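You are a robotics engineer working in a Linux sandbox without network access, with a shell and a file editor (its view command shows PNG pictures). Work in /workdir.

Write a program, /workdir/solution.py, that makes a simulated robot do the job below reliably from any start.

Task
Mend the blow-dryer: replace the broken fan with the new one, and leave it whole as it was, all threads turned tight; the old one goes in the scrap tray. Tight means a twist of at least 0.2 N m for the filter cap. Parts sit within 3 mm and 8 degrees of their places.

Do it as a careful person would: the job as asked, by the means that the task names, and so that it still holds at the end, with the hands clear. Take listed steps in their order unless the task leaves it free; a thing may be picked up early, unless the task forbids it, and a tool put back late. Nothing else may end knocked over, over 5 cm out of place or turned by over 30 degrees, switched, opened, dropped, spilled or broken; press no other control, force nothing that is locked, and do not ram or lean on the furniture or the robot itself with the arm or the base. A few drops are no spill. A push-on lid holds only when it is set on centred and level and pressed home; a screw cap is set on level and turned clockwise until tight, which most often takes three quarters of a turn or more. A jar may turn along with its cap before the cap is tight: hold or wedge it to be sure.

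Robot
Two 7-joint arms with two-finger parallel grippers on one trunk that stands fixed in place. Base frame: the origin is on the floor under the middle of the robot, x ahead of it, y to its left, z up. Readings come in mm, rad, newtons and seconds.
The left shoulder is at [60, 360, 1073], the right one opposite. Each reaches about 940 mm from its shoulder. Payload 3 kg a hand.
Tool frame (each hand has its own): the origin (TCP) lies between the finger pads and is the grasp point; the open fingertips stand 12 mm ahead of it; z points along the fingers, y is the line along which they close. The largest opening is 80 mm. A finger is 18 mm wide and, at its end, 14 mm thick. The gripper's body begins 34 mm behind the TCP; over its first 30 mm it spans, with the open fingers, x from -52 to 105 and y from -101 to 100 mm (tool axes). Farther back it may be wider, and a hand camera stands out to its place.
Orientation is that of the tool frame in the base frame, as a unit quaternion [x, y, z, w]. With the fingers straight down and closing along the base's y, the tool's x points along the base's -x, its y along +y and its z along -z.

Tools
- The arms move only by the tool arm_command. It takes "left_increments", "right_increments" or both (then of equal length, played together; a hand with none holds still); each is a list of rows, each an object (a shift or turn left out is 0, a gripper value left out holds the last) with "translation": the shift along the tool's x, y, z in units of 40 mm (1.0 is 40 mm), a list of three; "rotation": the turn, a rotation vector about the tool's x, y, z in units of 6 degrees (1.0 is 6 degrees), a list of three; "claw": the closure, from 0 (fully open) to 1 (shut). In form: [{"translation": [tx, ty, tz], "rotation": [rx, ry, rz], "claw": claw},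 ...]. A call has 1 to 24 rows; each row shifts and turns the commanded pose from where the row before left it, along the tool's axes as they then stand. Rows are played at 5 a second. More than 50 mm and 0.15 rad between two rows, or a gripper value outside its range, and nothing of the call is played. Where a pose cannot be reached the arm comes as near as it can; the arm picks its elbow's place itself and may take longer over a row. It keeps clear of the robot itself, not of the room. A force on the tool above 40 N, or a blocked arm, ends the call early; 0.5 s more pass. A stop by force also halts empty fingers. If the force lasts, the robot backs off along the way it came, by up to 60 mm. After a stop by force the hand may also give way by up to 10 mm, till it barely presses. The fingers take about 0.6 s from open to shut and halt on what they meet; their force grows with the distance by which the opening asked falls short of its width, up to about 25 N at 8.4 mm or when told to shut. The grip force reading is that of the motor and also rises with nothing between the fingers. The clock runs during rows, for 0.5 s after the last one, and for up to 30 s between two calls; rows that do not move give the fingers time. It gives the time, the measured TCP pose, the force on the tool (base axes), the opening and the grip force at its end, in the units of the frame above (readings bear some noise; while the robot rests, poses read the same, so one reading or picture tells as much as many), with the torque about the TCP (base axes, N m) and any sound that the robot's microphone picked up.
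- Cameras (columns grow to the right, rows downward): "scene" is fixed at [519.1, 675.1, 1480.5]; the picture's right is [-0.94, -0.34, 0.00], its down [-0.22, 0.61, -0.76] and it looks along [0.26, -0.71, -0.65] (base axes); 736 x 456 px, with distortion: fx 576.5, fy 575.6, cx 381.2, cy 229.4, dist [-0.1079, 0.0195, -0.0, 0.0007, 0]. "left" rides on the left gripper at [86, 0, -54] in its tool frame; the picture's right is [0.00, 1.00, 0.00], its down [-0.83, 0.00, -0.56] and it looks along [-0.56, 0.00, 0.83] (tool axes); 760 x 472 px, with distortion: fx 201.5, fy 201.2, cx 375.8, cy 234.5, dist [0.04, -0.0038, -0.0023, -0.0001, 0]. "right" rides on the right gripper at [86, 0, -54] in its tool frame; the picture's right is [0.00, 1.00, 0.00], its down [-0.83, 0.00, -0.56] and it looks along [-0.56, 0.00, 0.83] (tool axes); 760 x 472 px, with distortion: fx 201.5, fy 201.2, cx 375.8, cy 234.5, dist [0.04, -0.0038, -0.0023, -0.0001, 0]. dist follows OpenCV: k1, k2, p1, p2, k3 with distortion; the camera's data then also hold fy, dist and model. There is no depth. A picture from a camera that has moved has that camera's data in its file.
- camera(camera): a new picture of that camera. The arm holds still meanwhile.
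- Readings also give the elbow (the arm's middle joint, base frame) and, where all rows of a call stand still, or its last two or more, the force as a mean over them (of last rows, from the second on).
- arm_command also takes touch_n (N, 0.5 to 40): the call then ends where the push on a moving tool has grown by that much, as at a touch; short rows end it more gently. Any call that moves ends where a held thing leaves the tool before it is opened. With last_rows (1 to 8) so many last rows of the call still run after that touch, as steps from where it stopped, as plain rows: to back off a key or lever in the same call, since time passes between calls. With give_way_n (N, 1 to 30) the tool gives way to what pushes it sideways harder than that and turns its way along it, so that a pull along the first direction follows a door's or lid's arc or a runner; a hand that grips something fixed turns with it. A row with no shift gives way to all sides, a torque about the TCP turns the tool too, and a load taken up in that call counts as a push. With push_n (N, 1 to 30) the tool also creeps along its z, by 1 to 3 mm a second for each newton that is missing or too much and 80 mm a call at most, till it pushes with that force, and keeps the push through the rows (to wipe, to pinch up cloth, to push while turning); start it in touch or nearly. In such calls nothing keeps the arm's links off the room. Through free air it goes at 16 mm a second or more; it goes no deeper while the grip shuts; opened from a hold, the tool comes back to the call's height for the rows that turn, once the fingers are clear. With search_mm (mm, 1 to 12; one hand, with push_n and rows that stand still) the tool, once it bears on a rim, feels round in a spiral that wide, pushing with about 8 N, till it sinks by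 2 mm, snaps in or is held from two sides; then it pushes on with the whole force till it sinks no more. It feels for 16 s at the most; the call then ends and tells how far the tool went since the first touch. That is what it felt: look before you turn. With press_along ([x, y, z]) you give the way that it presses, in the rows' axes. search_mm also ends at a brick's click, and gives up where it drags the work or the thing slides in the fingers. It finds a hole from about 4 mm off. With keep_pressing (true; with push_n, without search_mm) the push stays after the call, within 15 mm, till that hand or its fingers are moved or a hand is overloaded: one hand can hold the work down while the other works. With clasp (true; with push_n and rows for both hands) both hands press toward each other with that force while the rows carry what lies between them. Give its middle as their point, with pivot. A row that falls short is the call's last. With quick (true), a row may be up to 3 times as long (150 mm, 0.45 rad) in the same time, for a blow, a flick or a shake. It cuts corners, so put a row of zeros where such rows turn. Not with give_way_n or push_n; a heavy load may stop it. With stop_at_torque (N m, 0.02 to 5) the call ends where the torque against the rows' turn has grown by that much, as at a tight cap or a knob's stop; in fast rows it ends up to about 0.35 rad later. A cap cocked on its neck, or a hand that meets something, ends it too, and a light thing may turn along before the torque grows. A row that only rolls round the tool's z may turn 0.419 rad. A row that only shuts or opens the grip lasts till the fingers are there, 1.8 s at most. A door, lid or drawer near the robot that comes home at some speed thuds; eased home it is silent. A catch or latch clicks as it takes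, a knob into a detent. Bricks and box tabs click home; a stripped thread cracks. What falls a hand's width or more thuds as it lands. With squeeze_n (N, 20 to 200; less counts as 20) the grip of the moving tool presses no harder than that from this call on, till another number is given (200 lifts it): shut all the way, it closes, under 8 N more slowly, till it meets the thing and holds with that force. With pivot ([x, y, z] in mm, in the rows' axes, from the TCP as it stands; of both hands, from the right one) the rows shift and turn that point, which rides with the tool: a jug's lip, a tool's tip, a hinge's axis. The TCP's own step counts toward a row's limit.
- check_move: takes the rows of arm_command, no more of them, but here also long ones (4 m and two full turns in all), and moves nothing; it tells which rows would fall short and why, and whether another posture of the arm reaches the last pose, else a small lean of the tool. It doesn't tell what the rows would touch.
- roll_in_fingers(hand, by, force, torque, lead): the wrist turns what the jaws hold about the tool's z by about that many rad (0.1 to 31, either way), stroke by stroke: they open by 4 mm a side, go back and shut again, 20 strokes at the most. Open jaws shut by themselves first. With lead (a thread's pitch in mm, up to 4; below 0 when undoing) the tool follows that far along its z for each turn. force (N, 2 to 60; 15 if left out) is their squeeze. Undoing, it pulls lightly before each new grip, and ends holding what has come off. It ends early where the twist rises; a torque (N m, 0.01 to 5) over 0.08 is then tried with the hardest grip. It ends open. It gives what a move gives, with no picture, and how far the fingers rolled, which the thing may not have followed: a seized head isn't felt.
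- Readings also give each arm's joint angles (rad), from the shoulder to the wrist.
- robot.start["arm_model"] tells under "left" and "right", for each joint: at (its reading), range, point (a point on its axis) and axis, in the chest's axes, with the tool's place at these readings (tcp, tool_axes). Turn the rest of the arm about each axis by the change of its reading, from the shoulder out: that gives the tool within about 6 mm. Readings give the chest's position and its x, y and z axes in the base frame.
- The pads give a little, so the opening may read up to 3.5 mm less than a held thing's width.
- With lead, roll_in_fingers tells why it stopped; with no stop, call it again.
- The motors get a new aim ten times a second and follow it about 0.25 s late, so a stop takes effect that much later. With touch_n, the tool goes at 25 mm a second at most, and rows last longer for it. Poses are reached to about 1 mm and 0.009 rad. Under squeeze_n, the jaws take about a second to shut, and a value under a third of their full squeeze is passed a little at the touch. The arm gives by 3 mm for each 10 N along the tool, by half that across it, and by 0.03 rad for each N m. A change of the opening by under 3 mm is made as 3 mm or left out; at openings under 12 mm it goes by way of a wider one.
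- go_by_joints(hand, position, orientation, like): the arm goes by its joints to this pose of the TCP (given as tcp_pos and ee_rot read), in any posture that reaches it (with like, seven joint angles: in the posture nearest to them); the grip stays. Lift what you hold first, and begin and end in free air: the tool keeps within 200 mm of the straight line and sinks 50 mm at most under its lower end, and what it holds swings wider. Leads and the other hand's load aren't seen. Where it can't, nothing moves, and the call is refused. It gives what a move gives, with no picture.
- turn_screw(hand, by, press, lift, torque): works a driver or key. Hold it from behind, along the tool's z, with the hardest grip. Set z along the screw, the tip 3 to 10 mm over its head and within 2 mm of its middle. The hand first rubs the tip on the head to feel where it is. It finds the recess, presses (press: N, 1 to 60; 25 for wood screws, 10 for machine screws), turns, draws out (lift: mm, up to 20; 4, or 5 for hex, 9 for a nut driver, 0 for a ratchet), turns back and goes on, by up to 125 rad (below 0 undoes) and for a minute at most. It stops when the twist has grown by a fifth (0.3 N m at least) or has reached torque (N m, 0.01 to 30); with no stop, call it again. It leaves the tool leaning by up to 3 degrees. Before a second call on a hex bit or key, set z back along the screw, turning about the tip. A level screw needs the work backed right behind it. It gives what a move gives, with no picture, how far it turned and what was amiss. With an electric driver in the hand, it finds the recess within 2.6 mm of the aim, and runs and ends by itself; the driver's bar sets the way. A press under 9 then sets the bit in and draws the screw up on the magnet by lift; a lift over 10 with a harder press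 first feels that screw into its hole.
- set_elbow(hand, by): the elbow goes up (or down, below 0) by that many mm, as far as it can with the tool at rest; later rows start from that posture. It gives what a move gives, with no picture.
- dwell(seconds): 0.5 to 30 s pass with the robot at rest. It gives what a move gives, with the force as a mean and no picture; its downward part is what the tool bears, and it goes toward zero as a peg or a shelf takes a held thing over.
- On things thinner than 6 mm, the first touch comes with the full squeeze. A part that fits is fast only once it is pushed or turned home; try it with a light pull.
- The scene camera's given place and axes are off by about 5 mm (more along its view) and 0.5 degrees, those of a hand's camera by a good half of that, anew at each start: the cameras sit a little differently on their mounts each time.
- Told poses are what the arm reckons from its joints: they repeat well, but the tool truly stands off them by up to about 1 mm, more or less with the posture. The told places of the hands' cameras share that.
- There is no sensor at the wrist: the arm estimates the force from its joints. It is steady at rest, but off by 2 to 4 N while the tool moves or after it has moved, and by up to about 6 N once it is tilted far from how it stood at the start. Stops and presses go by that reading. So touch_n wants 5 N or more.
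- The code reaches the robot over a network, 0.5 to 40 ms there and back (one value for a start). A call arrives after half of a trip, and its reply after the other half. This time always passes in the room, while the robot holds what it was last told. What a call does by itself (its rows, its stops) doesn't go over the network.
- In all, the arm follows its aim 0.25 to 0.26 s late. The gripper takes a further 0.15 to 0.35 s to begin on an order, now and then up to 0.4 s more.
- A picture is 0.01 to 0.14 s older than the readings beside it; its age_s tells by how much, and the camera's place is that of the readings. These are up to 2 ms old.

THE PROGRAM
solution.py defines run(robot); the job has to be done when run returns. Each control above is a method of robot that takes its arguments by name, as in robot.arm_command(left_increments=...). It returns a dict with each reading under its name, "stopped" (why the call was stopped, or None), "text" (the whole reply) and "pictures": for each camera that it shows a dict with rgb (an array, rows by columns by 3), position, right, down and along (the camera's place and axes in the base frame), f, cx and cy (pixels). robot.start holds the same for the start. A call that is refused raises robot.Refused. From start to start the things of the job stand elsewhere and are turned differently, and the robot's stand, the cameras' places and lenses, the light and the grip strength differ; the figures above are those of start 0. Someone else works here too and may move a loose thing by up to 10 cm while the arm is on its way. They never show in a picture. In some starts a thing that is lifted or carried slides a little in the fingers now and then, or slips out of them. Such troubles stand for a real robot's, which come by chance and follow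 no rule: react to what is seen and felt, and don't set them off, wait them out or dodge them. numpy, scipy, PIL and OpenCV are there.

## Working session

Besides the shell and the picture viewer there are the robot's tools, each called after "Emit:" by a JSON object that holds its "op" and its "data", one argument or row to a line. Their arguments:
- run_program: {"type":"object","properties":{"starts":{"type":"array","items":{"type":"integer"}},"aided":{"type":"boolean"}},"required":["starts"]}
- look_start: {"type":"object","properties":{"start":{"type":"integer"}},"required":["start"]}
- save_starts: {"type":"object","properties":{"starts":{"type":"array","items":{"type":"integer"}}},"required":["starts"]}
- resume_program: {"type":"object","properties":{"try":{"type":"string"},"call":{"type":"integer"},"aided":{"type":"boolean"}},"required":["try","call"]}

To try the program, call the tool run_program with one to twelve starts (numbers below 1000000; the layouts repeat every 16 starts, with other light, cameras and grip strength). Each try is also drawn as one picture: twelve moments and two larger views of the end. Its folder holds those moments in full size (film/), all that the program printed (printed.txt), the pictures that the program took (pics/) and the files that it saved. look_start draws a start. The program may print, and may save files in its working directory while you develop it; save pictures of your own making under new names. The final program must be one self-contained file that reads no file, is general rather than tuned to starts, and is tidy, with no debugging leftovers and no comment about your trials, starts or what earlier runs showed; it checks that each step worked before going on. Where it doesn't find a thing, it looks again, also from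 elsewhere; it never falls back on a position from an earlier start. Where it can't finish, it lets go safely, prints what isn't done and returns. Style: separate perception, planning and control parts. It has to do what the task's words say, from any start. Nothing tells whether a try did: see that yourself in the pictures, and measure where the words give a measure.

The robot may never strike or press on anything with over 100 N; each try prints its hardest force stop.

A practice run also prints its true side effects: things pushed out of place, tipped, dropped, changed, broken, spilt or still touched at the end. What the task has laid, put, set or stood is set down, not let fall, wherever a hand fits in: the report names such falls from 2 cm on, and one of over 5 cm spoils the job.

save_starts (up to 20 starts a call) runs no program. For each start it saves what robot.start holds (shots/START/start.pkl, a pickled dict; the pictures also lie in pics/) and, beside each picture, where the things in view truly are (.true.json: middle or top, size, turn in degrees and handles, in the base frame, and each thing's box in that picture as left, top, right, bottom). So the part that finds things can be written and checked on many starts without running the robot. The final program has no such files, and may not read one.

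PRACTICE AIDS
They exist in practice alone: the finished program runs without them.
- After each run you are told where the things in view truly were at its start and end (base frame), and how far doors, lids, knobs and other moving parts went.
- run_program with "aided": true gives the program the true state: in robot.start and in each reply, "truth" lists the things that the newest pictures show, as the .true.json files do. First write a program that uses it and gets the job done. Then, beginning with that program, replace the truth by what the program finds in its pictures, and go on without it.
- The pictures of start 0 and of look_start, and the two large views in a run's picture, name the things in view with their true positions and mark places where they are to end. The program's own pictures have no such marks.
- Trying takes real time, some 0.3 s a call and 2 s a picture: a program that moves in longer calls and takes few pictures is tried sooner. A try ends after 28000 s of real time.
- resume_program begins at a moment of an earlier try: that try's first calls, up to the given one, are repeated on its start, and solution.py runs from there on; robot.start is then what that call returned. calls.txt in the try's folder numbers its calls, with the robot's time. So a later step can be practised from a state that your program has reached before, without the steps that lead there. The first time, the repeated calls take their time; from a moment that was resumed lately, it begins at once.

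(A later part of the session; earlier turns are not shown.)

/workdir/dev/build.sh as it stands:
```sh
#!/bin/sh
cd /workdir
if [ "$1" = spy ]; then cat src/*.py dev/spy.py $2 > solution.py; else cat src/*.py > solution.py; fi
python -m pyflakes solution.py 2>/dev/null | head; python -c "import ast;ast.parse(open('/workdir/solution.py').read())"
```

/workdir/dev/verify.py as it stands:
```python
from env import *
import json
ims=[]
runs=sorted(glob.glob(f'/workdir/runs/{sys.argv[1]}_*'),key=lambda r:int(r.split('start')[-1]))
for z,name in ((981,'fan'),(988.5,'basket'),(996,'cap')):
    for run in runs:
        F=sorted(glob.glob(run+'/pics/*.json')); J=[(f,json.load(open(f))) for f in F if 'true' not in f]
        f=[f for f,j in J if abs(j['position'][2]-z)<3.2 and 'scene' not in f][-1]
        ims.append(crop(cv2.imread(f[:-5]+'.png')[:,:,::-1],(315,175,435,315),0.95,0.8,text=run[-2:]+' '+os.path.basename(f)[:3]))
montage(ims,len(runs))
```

Emit:
{"op": "run_program", "data": {
  "starts": [75,16,21,20],
  "aided": true
}}

```text
start 75: the program ran to its end; ended at 552 s after 302 calls; force stops 0; side effects: none; picture: runs/044_start75/film.png
truly, at the start (base frame, mm): new fan middle [670.0, 233.0, 752.0], turned -92.0 degrees; filter cap middle [728.0, 62.0, 884.0], turned -25.0 degrees; scrap tray top [614.0, 75.0, 744.0], turned -7.0 degrees; square lotion bottle middle [708.0, -233.0, 779.0], turned -82.0 degrees; little funnel middle [703.0, -166.0, 762.0], turned -90.0 degrees; little pot middle [613.0, -206.0, 753.0], turned -90.0 degrees; little pot middle [613.0, -286.0, 753.0], turned -90.0 degrees; square spray bottle middle [788.0, -233.0, 779.0], turned -82.0 degrees; square shampoo bottle middle [788.0, -166.0, 779.0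], turned -82.0 degrees; kit caddy middle [738.0, -371.0, 754.0], turned -90.0 degrees; cord inlet middle [596.0, 305.0, 750.0], turned -90.0 degrees; blow-dryer body middle [750.0, 108.0, 813.0], turned -25.0 degrees; pot lid middle [613.0, -456.0, 746.0], turned -90.0 degrees; capacitor middle [588.0, 385.0, 750.0], turned -90.0 degrees; travel kit leaflet middle [935.0, -371.0, 873.0], turned -90.0 degrees; scrap tray middle [614.0, 75.0, 753.0], turned -7.0 degrees
truly, at the end (base frame, mm): lint basket middle [728.0, 62.0, 883.0], turned -50.0 degrees; filter cap middle [728.0, 63.0, 884.0], turned -27.0 degrees; broken fan middle [615.0, 76.0, 756.0], turned -90.0 degrees; scrap tray top [614.0, 75.0, 744.0], turned -7.0 degrees; capacitor middle [588.0, 385.0, 750.0], turned -90.0 degrees; cord inlet middle [596.0, 305.0, 750.0], turned -90.0 degrees; switch block middle [596.0, 457.0, 750.0], turned -90.0 degrees; pot lid middle [613.0, -456.0, 746.0], turned -90.0 degrees; little pot middle [613.0, -286.0, 753.0], turned -90.0 degrees; cold shot button middle [666.0, 456.0, 750.0], turned -90.0 degrees; little pot middle [613.0, -206.0, 753.0], turned -90.0 degrees; square lotion bottle middle [708.0, -233.0, 779.0], turned -82.0 degrees; kit caddy middle [738.0, -371.0, 754.0], turned -90.0 degrees; bottle cap middle [708.0, -506.0, 748.0], turned -90.0 degrees; top shell middle [730.0, 348.0, 763.0], turned -90.0 degrees; bottom shell middle [690.0, 543.0, 771.0], turned -90.0 degrees
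Trying again, because the lint basket has to be gripped anew.
Trying again, because the filter cap has to be gripped anew.
The blow-dryer is mended.

start 16: the program ran to its end; ended at 454 s after 247 calls; force stops 0; side effects: none; picture: runs/044_start16/film.png
truly, at the start (base frame, mm): new fan middle [661.0, 149.0, 752.0], turned -91.0 degrees; filter cap middle [778.0, 112.0, 884.0], turned -25.0 degrees; scrap tray top [808.0, -18.0, 744.0], turned -90.0 degrees; little pot middle [663.0, -236.0, 753.0], turned -90.0 degrees; little pot middle [663.0, -156.0, 753.0], turned -90.0 degrees; square lotion bottle middle [758.0, -183.0, 779.0], turned -82.0 degrees; little funnel middle [753.0, -116.0, 762.0], turned -90.0 degrees; pot lid middle [663.0, -406.0, 746.0], turned -90.0 degrees
truly, at the end (base frame, mm): lint basket middle [778.0, 112.0, 883.0], turned -25.0 degrees; filter cap middle [778.0, 112.0, 884.0], turned -27.0 degrees; broken fan middle [809.0, -34.0, 756.0], turned -75.0 degrees; scrap tray top [809.0, -18.0, 744.0], turned -90.0 degrees; capacitor middle [638.0, 435.0, 750.0], turned -90.0 degrees; cord inlet middle [646.0, 355.0, 750.0], turned -90.0 degrees; pot lid middle [663.0, -406.0, 746.0], turned -90.0 degrees; little pot middle [663.0, -236.0, 753.0], turned -90.0 degrees; cold shot button middle [716.0, 506.0, 750.0], turned -90.0 degrees; bottle cap middle [758.0, -456.0, 748.0], turned -90.0 degrees; little pot middle [663.0, -156.0, 753.0], turned -90.0 degrees; kit caddy middle [788.0, -321.0, 754.0], turned -90.0 degrees; top shell middle [780.0, 398.0, 763.0], turned -90.0 degrees; square lotion bottle middle [758.0, -183.0, 779.0], turned -82.0 degrees
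Trying again, because the filter cap has to be gripped anew.
The blow-dryer is mended.

start 21: the program ran to its end; ended at 464 s after 259 calls; force stops 0; side effects: none; picture: runs/044_start21/film.png
truly, at the start (base frame, mm): new fan middle [646.0, 103.0, 752.0], turned -80.0 degrees; filter cap middle [778.0, 62.0, 884.0], turned -25.0 degrees; scrap tray top [808.0, -68.0, 744.0], turned -90.0 degrees; cord inlet middle [646.0, 305.0, 750.0], turned -90.0 degrees; capacitor middle [638.0, 385.0, 750.0], turned -90.0 degrees; little pot middle [663.0, -206.0, 753.0], turned -90.0 degrees; little pot middle [663.0, -286.0, 753.0], turned -90.0 degrees; square lotion bottle middle [758.0, -233.0, 779.0], turned -82.0 degrees; little funnel middle [753.0, -166.0, 762.0], turned -90.0 degrees; switch block middle [646.0, 456.0, 750.0], turned -90.0 degrees; square spray bottle middle [838.0, -233.0, 779.0], turned -82.0 degrees; square shampoo bottle middle [838.0, -166.0, 779.0], turned -82.0 degrees; cold shot button middle [716.0, 456.0, 750.0], turned -90.0 degrees; kit caddy middle [788.0, -371.0, 754.0], turned -90.0 degrees; blow-dryer body middle [800.0, 108.0, 813.0], turned -25.0 degrees; pot lid middle [663.0, -456.0, 746.0], turned -90.0 degrees
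truly, at the end (base frame, mm): lint basket middle [778.0, 62.0, 883.0], turned -23.0 degrees; filter cap middle [778.0, 62.0, 884.0], turned 19.0 degrees; broken fan middle [806.0, -69.0, 756.0], turned -115.0 degrees; scrap tray top [809.0, -68.0, 744.0], turned -90.0 degrees; capacitor middle [638.0, 385.0, 750.0], turned -90.0 degrees; cord inlet middle [646.0, 305.0, 750.0], turned -90.0 degrees; pot lid middle [663.0, -456.0, 746.0], turned -90.0 degrees; little pot middle [663.0, -286.0, 753.0], turned -90.0 degrees; cold shot button middle [716.0, 456.0, 750.0], turned -90.0 degrees; little pot middle [663.0, -206.0, 753.0], turned -90.0 degrees; square lotion bottle middle [758.0, -233.0, 779.0], turned -82.0 degrees; kit caddy middle [788.0, -371.0, 754.0], turned -90.0 degrees; bottle cap middle [758.0, -506.0, 748.0], turned -90.0 degrees; bottom shell middle [740.0, 543.0, 771.0], turned -90.0 degrees; top shell middle [780.0, 348.0, 763.0], turned -90.0 degrees; little funnel middle [753.0, -166.0, 762.0], turned -90.0 degrees
Trying again, because the filter cap has to be gripped anew.
The blow-dryer is mended.

start 20: the program ran to its end; ended at 555 s after 293 calls; force stops 0; side effects: none; picture: runs/044_start20/film.png
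truly, at the start (base frame, mm): new fan middle [594.0, 69.0, 752.0], turned -91.0 degrees; filter cap middle [728.0, -38.0, 884.0], turned -25.0 degrees; scrap tray top [758.0, -168.0, 744.0], turned -90.0 degrees; cord inlet middle [596.0, 205.0, 750.0], turned -90.0 degrees; capacitor middle [588.0, 285.0, 750.0], turned -90.0 degrees; top shell middle [730.0, 248.0, 763.0], turned -90.0 degrees; switch block middle [596.0, 357.0, 750.0], turned -90.0 degrees; cold shot button middle [666.0, 357.0, 750.0], turned -90.0 degrees; blow-dryer body middle [750.0, 8.0, 813.0], turned -25.0 degrees; little pot middle [613.0, -306.0, 753.0], turned -90.0 degrees; bottom shell middle [690.0, 443.0, 771.0], turned -90.0 degrees; little funnel middle [703.0, -266.0, 762.0], turned -90.0 degrees; square lotion bottle middle [708.0, -333.0, 779.0], turned -82.0 degrees; little pot middle [613.0, -386.0, 753.0], turned -90.0 degrees; scrap tray middle [758.0, -168.0, 753.0], turned -90.0 degrees; square shampoo bottle middle [788.0, -266.0, 779.0], turned -82.0 degrees
truly, at the end (base frame, mm): lint basket middle [728.0, -37.0, 883.0], turned -25.0 degrees; filter cap middle [727.0, -37.0, 884.0], turned 150.0 degrees; broken fan middle [751.0, -164.0, 756.0], turned -114.0 degrees; scrap tray top [759.0, -167.0, 744.0], turned -90.0 degrees; switch block middle [596.0, 357.0, 750.0], turned -90.0 degrees; little pot middle [613.0, -386.0, 753.0], turned -90.0 degrees; capacitor middle [588.0, 285.0, 750.0], turned -90.0 degrees; little pot middle [613.0, -306.0, 753.0], turned -90.0 degrees; cold shot button middle [666.0, 357.0, 750.0], turned -90.0 degrees; square lotion bottle middle [708.0, -333.0, 779.0], turned -82.0 degrees; cord inlet middle [596.0, 205.0, 750.0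], turned -90.0 degrees; bottom shell middle [690.0, 443.0, 771.0], turned -90.0 degrees; pot lid middle [613.0, -556.0, 746.0], turned -90.0 degrees; little funnel middle [703.0, -266.0, 762.0], turned -90.0 degrees; kit caddy middle [738.0, -471.0, 754.0], turned -90.0 degrees; top shell middle [730.0, 248.0, 763.0], turned -90.0 degrees
Trying again, because the lint basket has to be gripped anew.
Trying again, because the filter cap has to be gripped anew.
The blow-dryer is mended.
```

```bash
cd /workdir && dev/build.sh && python dev/lint.py; cp solution.py dev/clean_v4.py; grep -c -i "spy\|truth" solution.py
```

```text
unused numpy 12
undefined set()
long [] lines 1692
0
```

Emit:
{"op": "run_program", "data": {
  "starts": [87,88,89,90,91,92,93,94,95,96,97,98]
}}

```text
start 87: the program ran to its end; ended at 363 s after 210 calls; force stops 0; side effects: none; picture: runs/045_start87/film.png
truly, at the start (base frame, mm): new fan middle [739.0, 185.0, 752.0], turned -92.0 degrees; filter cap middle [728.0, 12.0, 884.0], turned -25.0 degrees; scrap tray top [758.0, -118.0, 744.0], turned -90.0 degrees; cord inlet middle [596.0, 255.0, 750.0], turned -90.0 degrees; top shell middle [730.0, 298.0, 763.0], turned -90.0 degrees; capacitor middle [588.0, 335.0, 750.0], turned -90.0 degrees; blow-dryer body middle [750.0, 58.0, 813.0], turned -25.0 degrees; cold shot button middle [666.0, 406.0, 750.0], turned -90.0 degrees; switch block middle [596.0, 407.0, 750.0], turned -90.0 degrees; square lotion bottle middle [708.0, -283.0, 779.0], turned -82.0 degrees; little funnel middle [703.0, -216.0, 762.0], turned -90.0 degrees; little pot middle [613.0, -256.0, 753.0], turned -90.0 degrees; little pot middle [613.0, -336.0, 753.0], turned -90.0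 degrees; square spray bottle middle [788.0, -283.0, 779.0], turned -82.0 degrees; bottom shell middle [690.0, 493.0, 771.0], turned -90.0 degrees; square shampoo bottle middle [788.0, -216.0, 779.0], turned -82.0 degrees
truly, at the end (base frame, mm): lint basket middle [727.0, 13.0, 883.0], turned -26.0 degrees; filter cap middle [728.0, 13.0, 884.0], turned -28.0 degrees; broken fan middle [755.0, -119.0, 756.0], turned -114.0 degrees; scrap tray top [758.0, -119.0, 744.0], turned -90.0 degrees; capacitor middle [588.0, 335.0, 750.0], turned -90.0 degrees; little pot middle [613.0, -336.0, 753.0], turned -90.0 degrees; cord inlet middle [596.0, 255.0, 750.0], turned -90.0 degrees; little pot middle [613.0, -256.0, 753.0], turned -90.0 degrees; pot lid middle [613.0, -506.0, 746.0], turned -90.0 degrees; cold shot button middle [666.0, 406.0, 750.0], turned -90.0 degrees; square lotion bottle middle [708.0, -283.0, 779.0], turned -82.0 degrees; bottom shell middle [690.0, 493.0, 771.0], turned -90.0 degrees; kit caddy middle [738.0, -421.0, 754.0], turned -90.0 degrees; little funnel middle [703.0, -216.0, 762.0], turned -90.0 degrees; top shell middle [730.0, 298.0, 763.0], turned -90.0 degrees; bottle cap middle [708.0, -556.0, 748.0], turned -90.0 degrees
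The blow-dryer is mended.

start 88: the program ran to its end; ended at 345 s after 191 calls; force stops 0; side effects: none; picture: runs/045_start88/film.png
truly, at the start (base frame, mm): new fan middle [618.0, 129.0, 752.0], turned -77.0 degrees; filter cap middle [728.0, 12.0, 884.0], turned -25.0 degrees; scrap tray top [758.0, -118.0, 744.0], turned -90.0 degrees; little pot middle [613.0, -256.0, 753.0], turned -90.0 degrees; little funnel middle [703.0, -216.0, 762.0], turned -90.0 degrees; square lotion bottle middle [708.0, -283.0, 779.0], turned -82.0 degrees; little pot middle [613.0, -336.0, 753.0], turned -90.0 degrees; blow-dryer body middle [750.0, 58.0, 813.0], turned -25.0 degrees; cord inlet middle [596.0, 255.0, 750.0], turned -90.0 degrees; capacitor middle [588.0, 335.0, 750.0], turned -90.0 degrees; square shampoo bottle middle [788.0, -216.0, 779.0], turned -82.0 degrees; scrap tray middle [758.0, -118.0, 753.0], turned -90.0 degrees; square spray bottle middle [788.0, -283.0, 779.0], turned -82.0 degrees; switch block middle [596.0, 407.0, 750.0], turned -90.0 degrees; cold shot button middle [666.0, 406.0, 750.0], turned -90.0 degrees
truly, at the end (base frame, mm): lint basket middle [728.0, 13.0, 883.0], turned -21.0 degrees; filter cap middle [728.0, 12.0, 884.0], turned -27.0 degrees; broken fan middle [757.0, -119.0, 756.0], turned -123.0 degrees; scrap tray top [762.0, -119.0, 744.0], turned -90.0 degrees; capacitor middle [588.0, 335.0, 750.0], turned -90.0 degrees; little pot middle [613.0, -336.0, 753.0], turned -90.0 degrees; cord inlet middle [596.0, 255.0, 750.0], turned -90.0 degrees; little pot middle [613.0, -256.0, 753.0], turned -90.0 degrees; pot lid middle [613.0, -506.0, 746.0], turned -90.0 degrees; cold shot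 button middle [666.0, 406.0, 750.0], turned -90.0 degrees; square lotion bottle middle [708.0, -283.0, 779.0], turned -82.0 degrees; bottom shell middle [690.0, 493.0, 771.0], turned -90.0 degrees; kit caddy middle [738.0, -421.0, 754.0], turned -90.0 degrees; little funnel middle [703.0, -216.0, 762.0], turned -90.0 degrees; top shell middle [730.0, 298.0, 763.0], turned -90.0 degrees; bottle cap middle [708.0, -556.0, 748.0], turned -90.0 degrees
The blow-dryer is mended.

start 89: the program ran to its end; ended at 356 s after 202 calls; force stops 0; side effects: none; picture: runs/045_start89/film.png
truly, at the start (base frame, mm): lint basket middle [728.0, 12.0, 883.0], turned -25.0 degrees; new fan middle [645.0, 60.0, 752.0], turned -91.0 degrees; filter cap middle [728.0, 12.0, 884.0], turned -25.0 degrees; scrap tray top [758.0, -118.0, 744.0], turned -90.0 degrees; cord inlet middle [596.0, 255.0, 750.0], turned -90.0 degrees; capacitor middle [588.0, 335.0, 750.0], turned -90.0 degrees; top shell middle [730.0, 298.0, 763.0], turned -90.0 degrees; switch block middle [596.0, 407.0, 750.0], turned -90.0 degrees; little funnel middle [703.0, -216.0, 762.0], turned -90.0 degrees; cold shot button middle [666.0, 406.0, 750.0], turned -90.0 degrees; square lotion bottle middle [708.0, -283.0, 779.0], turned -82.0 degrees; little pot middle [613.0, -256.0, 753.0], turned -90.0 degrees; blow-dryer body middle [750.0, 58.0, 813.0], turned -25.0 degrees; little pot middle [613.0, -336.0, 753.0], turned -90.0 degrees; square shampoo bottle middle [788.0, -216.0, 779.0], turned -82.0 degrees; bottom shell middle [690.0, 493.0, 771.0], turned -90.0 degrees
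truly, at the end (base frame, mm): lint basket middle [728.0, 12.0, 883.0], turned -26.0 degrees; filter cap middle [728.0, 12.0, 884.0], turned -27.0 degrees; broken fan middle [755.0, -119.0, 756.0], turned -115.0 degrees; scrap tray top [759.0, -119.0, 744.0], turned -90.0 degrees; capacitor middle [588.0, 335.0, 750.0], turned -90.0 degrees; switch block middle [596.0, 407.0, 750.0], turned -90.0 degrees; little pot middle [613.0, -336.0, 753.0], turned -90.0 degrees; cord inlet middle [596.0, 255.0, 750.0], turned -90.0 degrees; little pot middle [613.0, -256.0, 753.0], turned -90.0 degrees; pot lid middle [613.0, -506.0, 746.0], turned -90.0 degrees; cold shot button middle [666.0, 406.0, 750.0], turned -90.0 degrees; square lotion bottle middle [708.0, -283.0, 779.0], turned -82.0 degrees; bottom shell middle [690.0, 493.0, 771.0], turned -90.0 degrees; kit caddy middle [738.0, -421.0, 754.0], turned -90.0 degrees; little funnel middle [703.0, -216.0, 762.0], turned -90.0 degrees; top shell middle [730.0, 298.0, 763.0], turned -90.0 degrees
The blow-dryer is mended.

start 90: the program ran to its end; ended at 371 s after 209 calls; force stops 0; side effects: none; picture: runs/045_start90/film.png
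truly, at the start (base frame, mm): new fan middle [687.0, -9.0, 752.0], turned -83.0 degrees; filter cap middle [778.0, -88.0, 884.0], turned -25.0 degrees; scrap tray top [808.0, -218.0, 744.0], turned -90.0 degrees; little funnel middle [753.0, -316.0, 762.0], turned -90.0 degrees; little pot middle [663.0, -356.0, 753.0], turned -90.0 degrees; square lotion bottle middle [758.0, -383.0, 779.0], turned -82.0 degrees; cord inlet middle [646.0, 155.0, 750.0], turned -90.0 degrees; little pot middle [663.0, -436.0, 753.0], turned -90.0 degrees; square shampoo bottle middle [838.0, -316.0, 779.0], turned -82.0 degrees; capacitor middle [638.0, 235.0, 750.0], turned -90.0 degrees; square spray bottle middle [838.0, -383.0, 779.0], turned -82.0 degrees; blow-dryer body middle [800.0, -42.0, 813.0], turned -25.0 degrees; scrap tray middle [808.0, -218.0, 753.0], turned -90.0 degrees; switch block middle [646.0, 307.0, 750.0], turned -90.0 degrees; kit caddy middle [788.0, -521.0, 754.0], turned -90.0 degrees; top shell middle [780.0, 198.0, 763.0], turned -90.0 degrees
truly, at the end (base frame, mm): new fan middle [779.0, -88.0, 883.0], turned -92.0 degrees; filter cap middle [779.0, -88.0, 884.0], turned 155.0 degrees; broken fan middle [807.0, -218.0, 756.0], turned -95.0 degrees; scrap tray top [809.0, -218.0, 744.0], turned -90.0 degrees; switch block middle [646.0, 307.0, 750.0], turned -90.0 degrees; little pot middle [663.0, -356.0, 753.0], turned -90.0 degrees; little pot middle [663.0, -436.0, 753.0], turned -90.0 degrees; capacitor middle [638.0, 235.0, 750.0], turned -90.0 degrees; cold shot button middle [716.0, 307.0, 750.0], turned -90.0 degrees; square lotion bottle middle [758.0, -383.0, 779.0], turned -82.0 degrees; little funnel middle [753.0, -316.0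, 762.0], turned -90.0 degrees; bottom shell middle [740.0, 393.0, 771.0], turned -90.0 degrees; mouth grille middle [732.0, 520.0, 761.0], turned 0.0 degrees; cord inlet middle [646.0, 155.0, 750.0], turned -90.0 degrees; pot lid middle [663.0, -606.0, 746.0], turned -90.0 degrees; kit caddy middle [788.0, -521.0, 754.0], turned -90.0 degrees
The blow-dryer is mended.

start 91: the program ran to its end; ended at 357 s after 200 calls; force stops 0; side effects: none; picture: runs/045_start91/film.png
truly, at the start (base frame, mm): lint basket middle [728.0, 62.0, 883.0], turned -25.0 degrees; new fan middle [670.0, 233.0, 752.0], turned -92.0 degrees; filter cap middle [728.0, 62.0, 884.0], turned -25.0 degrees; scrap tray top [614.0, 75.0, 744.0], turned -7.0 degrees; cord inlet middle [596.0, 305.0, 750.0], turned -90.0 degrees; capacitor middle [588.0, 385.0, 750.0], turned -90.0 degrees; square lotion bottle middle [708.0, -233.0, 779.0], turned -82.0 degrees; little funnel middle [703.0, -166.0, 762.0], turned -90.0 degrees; little pot middle [613.0, -206.0, 753.0], turned -90.0 degrees; little pot middle [613.0, -286.0, 753.0], turned -90.0 degrees; switch block middle [596.0, 457.0, 750.0], turned -90.0 degrees; top shell middle [730.0, 348.0, 763.0], turned -90.0 degrees; cold shot button middle [666.0, 456.0, 750.0], turned -90.0 degrees; square spray bottle middle [788.0, -233.0, 779.0], turned -82.0 degrees; square shampoo bottle middle [788.0, -166.0, 779.0], turned -82.0 degrees; blow-dryer body middle [750.0, 108.0, 813.0], turned -25.0 degrees
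truly, at the end (base frame, mm): lint basket middle [728.0, 62.0, 883.0], turned -25.0 degrees; filter cap middle [728.0, 62.0, 884.0], turned -26.0 degrees; broken fan middle [615.0, 74.0, 756.0], turned -94.0 degrees; scrap tray top [615.0, 75.0, 744.0], turned -7.0 degrees; capacitor middle [588.0, 385.0, 750.0], turned -90.0 degrees; cord inlet middle [596.0, 305.0, 750.0], turned -90.0 degrees; switch block middle [596.0, 457.0, 750.0], turned -90.0 degrees; pot lid middle [613.0, -456.0, 746.0], turned -90.0 degrees; little pot middle [613.0, -286.0, 753.0], turned -90.0 degrees; cold shot button middle [666.0, 456.0, 750.0], turned -90.0 degrees; little pot middle [613.0, -206.0, 753.0], turned -90.0 degrees; square lotion bottle middle [708.0, -233.0, 779.0], turned -82.0 degrees; kit caddy middle [738.0, -371.0, 754.0], turned -90.0 degrees; top shell middle [730.0, 348.0, 763.0], turned -90.0 degrees; bottle cap middle [708.0, -506.0, 748.0], turned -90.0 degrees; bottom shell middle [690.0, 543.0, 771.0], turned -90.0 degrees
The blow-dryer is mended.

start 92: the program ran to its end; ended at 412 s after 240 calls; force stops 0; side effects: none; picture: runs/045_start92/film.png
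truly, at the start (base frame, mm): new fan middle [631.0, 63.0, 752.0], turned -57.0 degrees; filter cap middle [778.0, 62.0, 884.0], turned -25.0 degrees; scrap tray top [808.0, -68.0, 744.0], turned -90.0 degrees; little pot middle [663.0, -206.0, 753.0], turned -90.0 degrees; little pot middle [663.0, -286.0, 753.0], turned -90.0 degrees; square lotion bottle middle [758.0, -233.0, 779.0], turned -82.0 degrees; little funnel middle [753.0, -166.0, 762.0], turned -90.0 degrees; square shampoo bottle middle [838.0, -166.0, 779.0], turned -82.0 degrees; square spray bottle middle [838.0, -233.0, 779.0], turned -82.0 degrees; cord inlet middle [646.0, 305.0, 750.0], turned -90.0 degrees; scrap tray middle [808.0, -68.0, 753.0], turned -90.0 degrees; kit caddy middle [788.0, -371.0, 754.0], turned -90.0 degrees; blow-dryer body middle [800.0, 108.0, 813.0], turned -25.0 degrees; pot lid middle [663.0, -456.0, 746.0], turned -90.0 degrees; capacitor middle [638.0, 385.0, 750.0], turned -90.0 degrees
truly, at the end (base frame, mm): lint basket middle [778.0, 62.0, 883.0], turned -24.0 degrees; filter cap middle [778.0, 62.0, 884.0], turned -28.0 degrees; broken fan middle [806.0, -70.0, 756.0], turned -116.0 degrees; scrap tray top [811.0, -68.0, 744.0], turned -90.0 degrees; capacitor middle [638.0, 385.0, 750.0], turned -90.0 degrees; cord inlet middle [646.0, 305.0, 750.0], turned -90.0 degrees; switch block middle [646.0, 456.0, 750.0], turned -90.0 degrees; pot lid middle [663.0, -456.0, 746.0], turned -90.0 degrees; little pot middle [663.0, -286.0, 753.0], turned -90.0 degrees; little pot middle [663.0, -206.0, 753.0], turned -90.0 degrees; cold shot button middle [716.0, 456.0, 750.0], turned -90.0 degrees; square lotion bottle middle [758.0, -233.0, 779.0], turned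 -82.0 degrees; kit caddy middle [788.0, -371.0, 754.0], turned -90.0 degrees; bottle cap middle [758.0, -506.0, 748.0], turned -90.0 degrees; bottom shell middle [740.0, 543.0, 771.0], turned -90.0 degrees; top shell middle [780.0, 348.0, 763.0], turned -90.0 degrees
Trying again, because the new fan has slid in the fingers.
The blow-dryer is mended.

start 93: the program ran to its end; ended at 364 s after 215 calls; force stops 0; side effects: none; picture: runs/045_start93/film.png
truly, at the start (base frame, mm): new fan middle [708.0, 249.0, 752.0], turned -74.0 degrees; filter cap middle [778.0, 112.0, 884.0], turned -25.0 degrees; scrap tray top [808.0, -18.0, 744.0], turned -90.0 degrees; capacitor middle [638.0, 435.0, 750.0], turned -90.0 degrees; cord inlet middle [646.0, 355.0, 750.0], turned -90.0 degrees; switch block middle [646.0, 506.0, 750.0], turned -90.0 degrees; cold shot button middle [716.0, 506.0, 750.0], turned -90.0 degrees; little pot middle [663.0, -156.0, 753.0], turned -90.0 degrees; top shell middle [780.0, 398.0, 763.0], turned -90.0 degrees; little funnel middle [753.0, -116.0, 762.0], turned -90.0 degrees; little pot middle [663.0, -236.0, 753.0], turned -90.0 degrees; square lotion bottle middle [758.0, -183.0, 779.0], turned -82.0 degrees; bottom shell middle [740.0, 593.0, 771.0], turned -90.0 degrees
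truly, at the end (base frame, mm): lint basket middle [779.0, 112.0, 883.0], turned -24.0 degrees; filter cap middle [779.0, 112.0, 884.0], turned -25.0 degrees; broken fan middle [796.0, -34.0, 756.0], turned -77.0 degrees; scrap tray top [809.0, -18.0, 744.0], turned -90.0 degrees; capacitor middle [638.0, 435.0, 750.0], turned -90.0 degrees; cord inlet middle [646.0, 355.0, 750.0], turned -90.0 degrees; pot lid middle [663.0, -406.0, 746.0], turned -90.0 degrees; little pot middle [663.0, -236.0, 753.0], turned -90.0 degrees; cold shot button middle [716.0, 506.0, 750.0], turned -90.0 degrees; little pot middle [663.0, -156.0, 753.0], turned -90.0 degrees; bottle cap middle [758.0, -456.0, 748.0], turned -90.0 degrees; top shell middle [780.0, 398.0, 763.0], turned -90.0 degrees; kit caddy middle [788.0, -321.0, 754.0], turned -90.0 degrees; square lotion bottle middle [758.0, -183.0, 779.0], turned -82.0 degrees
The blow-dryer is mended.

start 94: the program ran to its end; ended at 353 s after 189 calls; force stops 0; side effects: none; picture: runs/045_start94/film.png
truly, at the start (base frame, mm): new fan middle [689.0, 122.0, 752.0], turned -81.0 degrees; filter cap middle [778.0, 12.0, 884.0], turned -25.0 degrees; scrap tray top [808.0, -118.0, 744.0], turned -90.0 degrees; little pot middle [663.0, -256.0, 753.0], turned -90.0 degrees; cord inlet middle [646.0, 255.0, 750.0], turned -90.0 degrees; little pot middle [663.0, -336.0, 753.0], turned -90.0 degrees; capacitor middle [638.0, 335.0, 750.0], turned -90.0 degrees; little funnel middle [753.0, -216.0, 762.0], turned -90.0 degrees; square lotion bottle middle [758.0, -283.0, 779.0], turned -82.0 degrees; blow-dryer body middle [800.0, 58.0, 813.0], turned -25.0 degrees; switch block middle [646.0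, 406.0, 750.0], turned -90.0 degrees
truly, at the end (base frame, mm): lint basket middle [778.0, 12.0, 883.0], turned -25.0 degrees; filter cap middle [779.0, 12.0, 884.0], turned -27.0 degrees; broken fan middle [807.0, -118.0, 756.0], turned -125.0 degrees; scrap tray top [809.0, -118.0, 744.0], turned -90.0 degrees; capacitor middle [638.0, 335.0, 750.0], turned -90.0 degrees; switch block middle [646.0, 406.0, 750.0], turned -90.0 degrees; little pot middle [663.0, -336.0, 753.0], turned -90.0 degrees; cord inlet middle [646.0, 255.0, 750.0], turned -90.0 degrees; little pot middle [663.0, -256.0, 753.0], turned -90.0 degrees; pot lid middle [663.0, -506.0, 746.0], turned -90.0 degrees; cold shot button middle [716.0, 406.0, 750.0], turned -90.0 degrees; square lotion bottle middle [758.0, -283.0, 779.0], turned -82.0 degrees; bottom shell middle [740.0, 493.0, 771.0], turned -90.0 degrees; little funnel middle [753.0, -216.0, 762.0], turned -90.0 degrees; kit caddy middle [788.0, -421.0, 754.0], turned -90.0 degrees; top shell middle [780.0, 298.0, 763.0], turned -90.0 degrees
The blow-dryer is mended.

start 95: the program ran to its end; ended at 361 s after 204 calls; force stops 0; side effects: none; picture: runs/045_start95/film.png
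truly, at the start (base frame, mm): lint basket middle [728.0, 112.0, 883.0], turned -25.0 degrees; new fan middle [574.0, 157.0, 752.0], turned -127.0 degrees; filter cap middle [728.0, 112.0, 884.0], turned -25.0 degrees; scrap tray top [758.0, -18.0, 744.0], turned -90.0 degrees; square lotion bottle middle [708.0, -183.0, 779.0], turned -82.0 degrees; little funnel middle [703.0, -116.0, 762.0], turned -90.0 degrees; little pot middle [613.0, -156.0, 753.0], turned -90.0 degrees; little pot middle [613.0, -236.0, 753.0], turned -90.0 degrees; square shampoo bottle middle [788.0, -116.0, 779.0], turned -82.0 degrees; square spray bottle middle [788.0, -183.0, 779.0], turned -82.0 degrees; cord inlet middle [596.0, 355.0, 750.0], turned -90.0 degrees; blow-dryer body middle [750.0, 158.0, 813.0], turned -25.0 degrees; scrap tray middle [758.0, -18.0, 753.0], turned -90.0 degrees; capacitor middle [588.0, 435.0, 750.0], turned -90.0 degrees; kit caddy middle [738.0, -321.0, 754.0], turned -90.0 degrees; top shell middle [730.0, 398.0, 763.0], turned -90.0 degrees
truly, at the end (base frame, mm): lint basket middle [729.0, 112.0, 883.0], turned -23.0 degrees; filter cap middle [728.0, 112.0, 884.0], turned -28.0 degrees; broken fan middle [755.0, -19.0, 756.0], turned -115.0 degrees; scrap tray top [759.0, -18.0, 744.0], turned -90.0 degrees; cord inlet middle [596.0, 355.0, 750.0], turned -90.0 degrees; capacitor middle [588.0, 435.0, 750.0], turned -90.0 degrees; pot lid middle [613.0, -406.0, 746.0], turned -90.0 degrees; little pot middle [613.0, -236.0, 753.0], turned -90.0 degrees; cold shot button middle [666.0, 507.0, 750.0], turned -90.0 degrees; bottle cap middle [708.0, -456.0, 748.0], turned -90.0 degrees; top shell middle [730.0, 398.0, 763.0], turned -90.0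 degrees; kit caddy middle [738.0, -321.0, 754.0], turned -90.0 degrees; little pot middle [613.0, -156.0, 753.0], turned -90.0 degrees; square lotion bottle middle [708.0, -183.0, 779.0], turned -82.0 degrees; bottom shell middle [690.0, 593.0, 771.0], turned -90.0 degrees; blow-dryer body middle [750.0, 158.0, 813.0], turned -25.0 degrees
The blow-dryer is mended.

start 96: the program ran to its end; ended at 363 s after 208 calls; force stops 0; side effects: none; picture: runs/045_start96/film.png
truly, at the start (base frame, mm): new fan middle [661.0, 149.0, 752.0], turned -91.0 degrees; filter cap middle [778.0, 112.0, 884.0], turned -25.0 degrees; scrap tray top [808.0, -18.0, 744.0], turned -90.0 degrees; little funnel middle [753.0, -116.0, 762.0], turned -90.0 degrees; square lotion bottle middle [758.0, -183.0, 779.0], turned -82.0 degrees; little pot middle [663.0, -156.0, 753.0], turned -90.0 degrees; little pot middle [663.0, -236.0, 753.0], turned -90.0 degrees; square shampoo bottle middle [838.0, -116.0, 779.0], turned -82.0 degrees; square spray bottle middle [838.0, -183.0, 779.0], turned -82.0 degrees; scrap tray middle [808.0, -18.0, 753.0], turned -90.0 degrees; blow-dryer body middle [800.0, 158.0, 813.0], turned -25.0 degrees; kit caddy middle [788.0, -321.0, 754.0], turned -90.0 degrees; cord inlet middle [646.0, 355.0, 750.0], turned -90.0 degrees; capacitor middle [638.0, 435.0, 750.0], turned -90.0 degrees
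truly, at the end (base frame, mm): lint basket middle [778.0, 113.0, 883.0], turned -24.0 degrees; filter cap middle [778.0, 113.0, 884.0], turned -28.0 degrees; broken fan middle [792.0, -33.0, 756.0], turned -75.0 degrees; scrap tray top [809.0, -18.0, 744.0], turned -90.0 degrees; cord inlet middle [646.0, 355.0, 750.0], turned -90.0 degrees; capacitor middle [638.0, 435.0, 750.0], turned -90.0 degrees; pot lid middle [663.0, -406.0, 746.0], turned -90.0 degrees; switch block middle [646.0, 507.0, 750.0], turned -90.0 degrees; little pot middle [663.0, -236.0, 753.0], turned -90.0 degrees; cold shot button middle [716.0, 507.0, 750.0], turned -90.0 degrees; bottle cap middle [758.0, -456.0, 748.0], turned -90.0 degrees; little pot middle [663.0, -156.0, 753.0], turned -90.0 degrees; kit caddy middle [788.0, -321.0, 754.0], turned -90.0 degrees; top shell middle [780.0, 398.0, 763.0], turned -90.0 degrees; square lotion bottle middle [758.0, -183.0, 779.0], turned -82.0 degrees
The blow-dryer is mended.

start 97: the program ran to its end; ended at 364 s after 206 calls; force stops 0; side effects: none; picture: runs/045_start97/film.png
truly, at the start (base frame, mm): lint basket middle [728.0, 12.0, 883.0], turned -25.0 degrees; new fan middle [709.0, 174.0, 752.0], turned -117.0 degrees; filter cap middle [728.0, 12.0, 884.0], turned -25.0 degrees; scrap tray top [758.0, -118.0, 744.0], turned -90.0 degrees; capacitor middle [588.0, 335.0, 750.0], turned -90.0 degrees; switch block middle [596.0, 407.0, 750.0], turned -90.0 degrees; cord inlet middle [596.0, 255.0, 750.0], turned -90.0 degrees; cold shot button middle [666.0, 406.0, 750.0], turned -90.0 degrees; top shell middle [730.0, 298.0, 763.0], turned -90.0 degrees; bottom shell middle [690.0, 493.0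, 771.0], turned -90.0 degrees; little pot middle [613.0, -256.0, 753.0], turned -90.0 degrees; little funnel middle [703.0, -216.0, 762.0], turned -90.0 degrees; little pot middle [613.0, -336.0, 753.0], turned -90.0 degrees; square lotion bottle middle [708.0, -283.0, 779.0], turned -82.0 degrees; blow-dryer body middle [750.0, 58.0, 813.0], turned -25.0 degrees; mouth grille middle [682.0, 620.0, 761.0], turned 0.0 degrees
truly, at the end (base frame, mm): lint basket middle [727.0, 13.0, 883.0], turned -24.0 degrees; filter cap middle [728.0, 12.0, 884.0], turned -28.0 degrees; broken fan middle [758.0, -117.0, 756.0], turned -115.0 degrees; scrap tray top [760.0, -119.0, 744.0], turned -90.0 degrees; capacitor middle [588.0, 335.0, 750.0], turned -90.0 degrees; switch block middle [596.0, 407.0, 750.0], turned -90.0 degrees; little pot middle [613.0, -336.0, 753.0], turned -90.0 degrees; cord inlet middle [596.0, 255.0, 750.0], turned -90.0 degrees; little pot middle [613.0, -256.0, 753.0], turned -90.0 degrees; pot lid middle [613.0, -506.0, 746.0], turned -90.0 degrees; cold shot button middle [666.0, 406.0, 750.0], turned -90.0 degrees; square lotion bottle middle [708.0, -283.0, 779.0], turned -82.0 degrees; bottom shell middle [690.0, 493.0, 771.0], turned -90.0 degrees; kit caddy middle [738.0, -421.0, 754.0], turned -90.0 degrees; little funnel middle [703.0, -216.0, 762.0], turned -90.0 degrees; top shell middle [730.0, 298.0, 763.0], turned -90.0 degrees
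The blow-dryer is mended.

start 98: the program ran to its end; ended at 371 s after 207 calls; force stops 0; side effects: none; picture: runs/045_start98/film.png
truly, at the start (base frame, mm): new fan middle [791.0, 228.0, 752.0], turned -83.0 degrees; filter cap middle [728.0, 62.0, 884.0], turned -25.0 degrees; scrap tray top [758.0, -68.0, 744.0], turned -90.0 degrees; cord inlet middle [596.0, 305.0, 750.0], turned -90.0 degrees; capacitor middle [588.0, 385.0, 750.0], turned -90.0 degrees; switch block middle [596.0, 457.0, 750.0], turned -90.0 degrees; little funnel middle [703.0, -166.0, 762.0], turned -90.0 degrees; cold shot button middle [666.0, 457.0, 750.0], turned -90.0 degrees; top shell middle [730.0, 348.0, 763.0], turned -90.0 degrees; square lotion bottle middle [708.0, -233.0, 779.0], turned -82.0 degrees; little pot middle [613.0, -206.0, 753.0], turned -90.0 degrees; square shampoo bottle middle [788.0, -166.0, 779.0], turned -82.0 degrees; blow-dryer body middle [750.0, 108.0, 813.0], turned -25.0 degrees; square spray bottle middle [788.0, -233.0, 779.0], turned -82.0 degrees; little pot middle [613.0, -286.0, 753.0], turned -90.0 degrees; bottom shell middle [690.0, 543.0, 771.0], turned -90.0 degrees
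truly, at the end (base frame, mm): lint basket middle [729.0, 63.0, 883.0], turned -23.0 degrees; filter cap middle [729.0, 63.0, 884.0], turned -27.0 degrees; broken fan middle [755.0, -69.0, 756.0], turned -123.0 degrees; scrap tray top [761.0, -68.0, 744.0], turned -90.0 degrees; capacitor middle [588.0, 385.0, 750.0], turned -90.0 degrees; cord inlet middle [596.0, 305.0, 750.0], turned -90.0 degrees; pot lid middle [613.0, -456.0, 746.0], turned -90.0 degrees; little pot middle [613.0, -286.0, 753.0], turned -90.0 degrees; cold shot button middle [666.0, 457.0, 750.0], turned -90.0 degrees; little pot middle [613.0, -206.0, 753.0], turned -90.0 degrees; square lotion bottle middle [708.0, -233.0, 779.0], turned -82.0 degrees; kit caddy middle [738.0, -371.0, 754.0], turned -90.0 degrees; bottle cap middle [708.0, -506.0, 748.0], turned -90.0 degrees; top shell middle [730.0, 348.0, 763.0], turned -90.0 degrees; bottom shell middle [690.0, 543.0, 771.0], turned -90.0 degrees; little funnel middle [703.0, -166.0, 762.0], turned -90.0 degrees
The blow-dryer is mended.
```

```bash
cd /workdir; cd dev && python verify.py 045; cmp ../solution.py clean_v4.py && echo same
```

```text
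same
```

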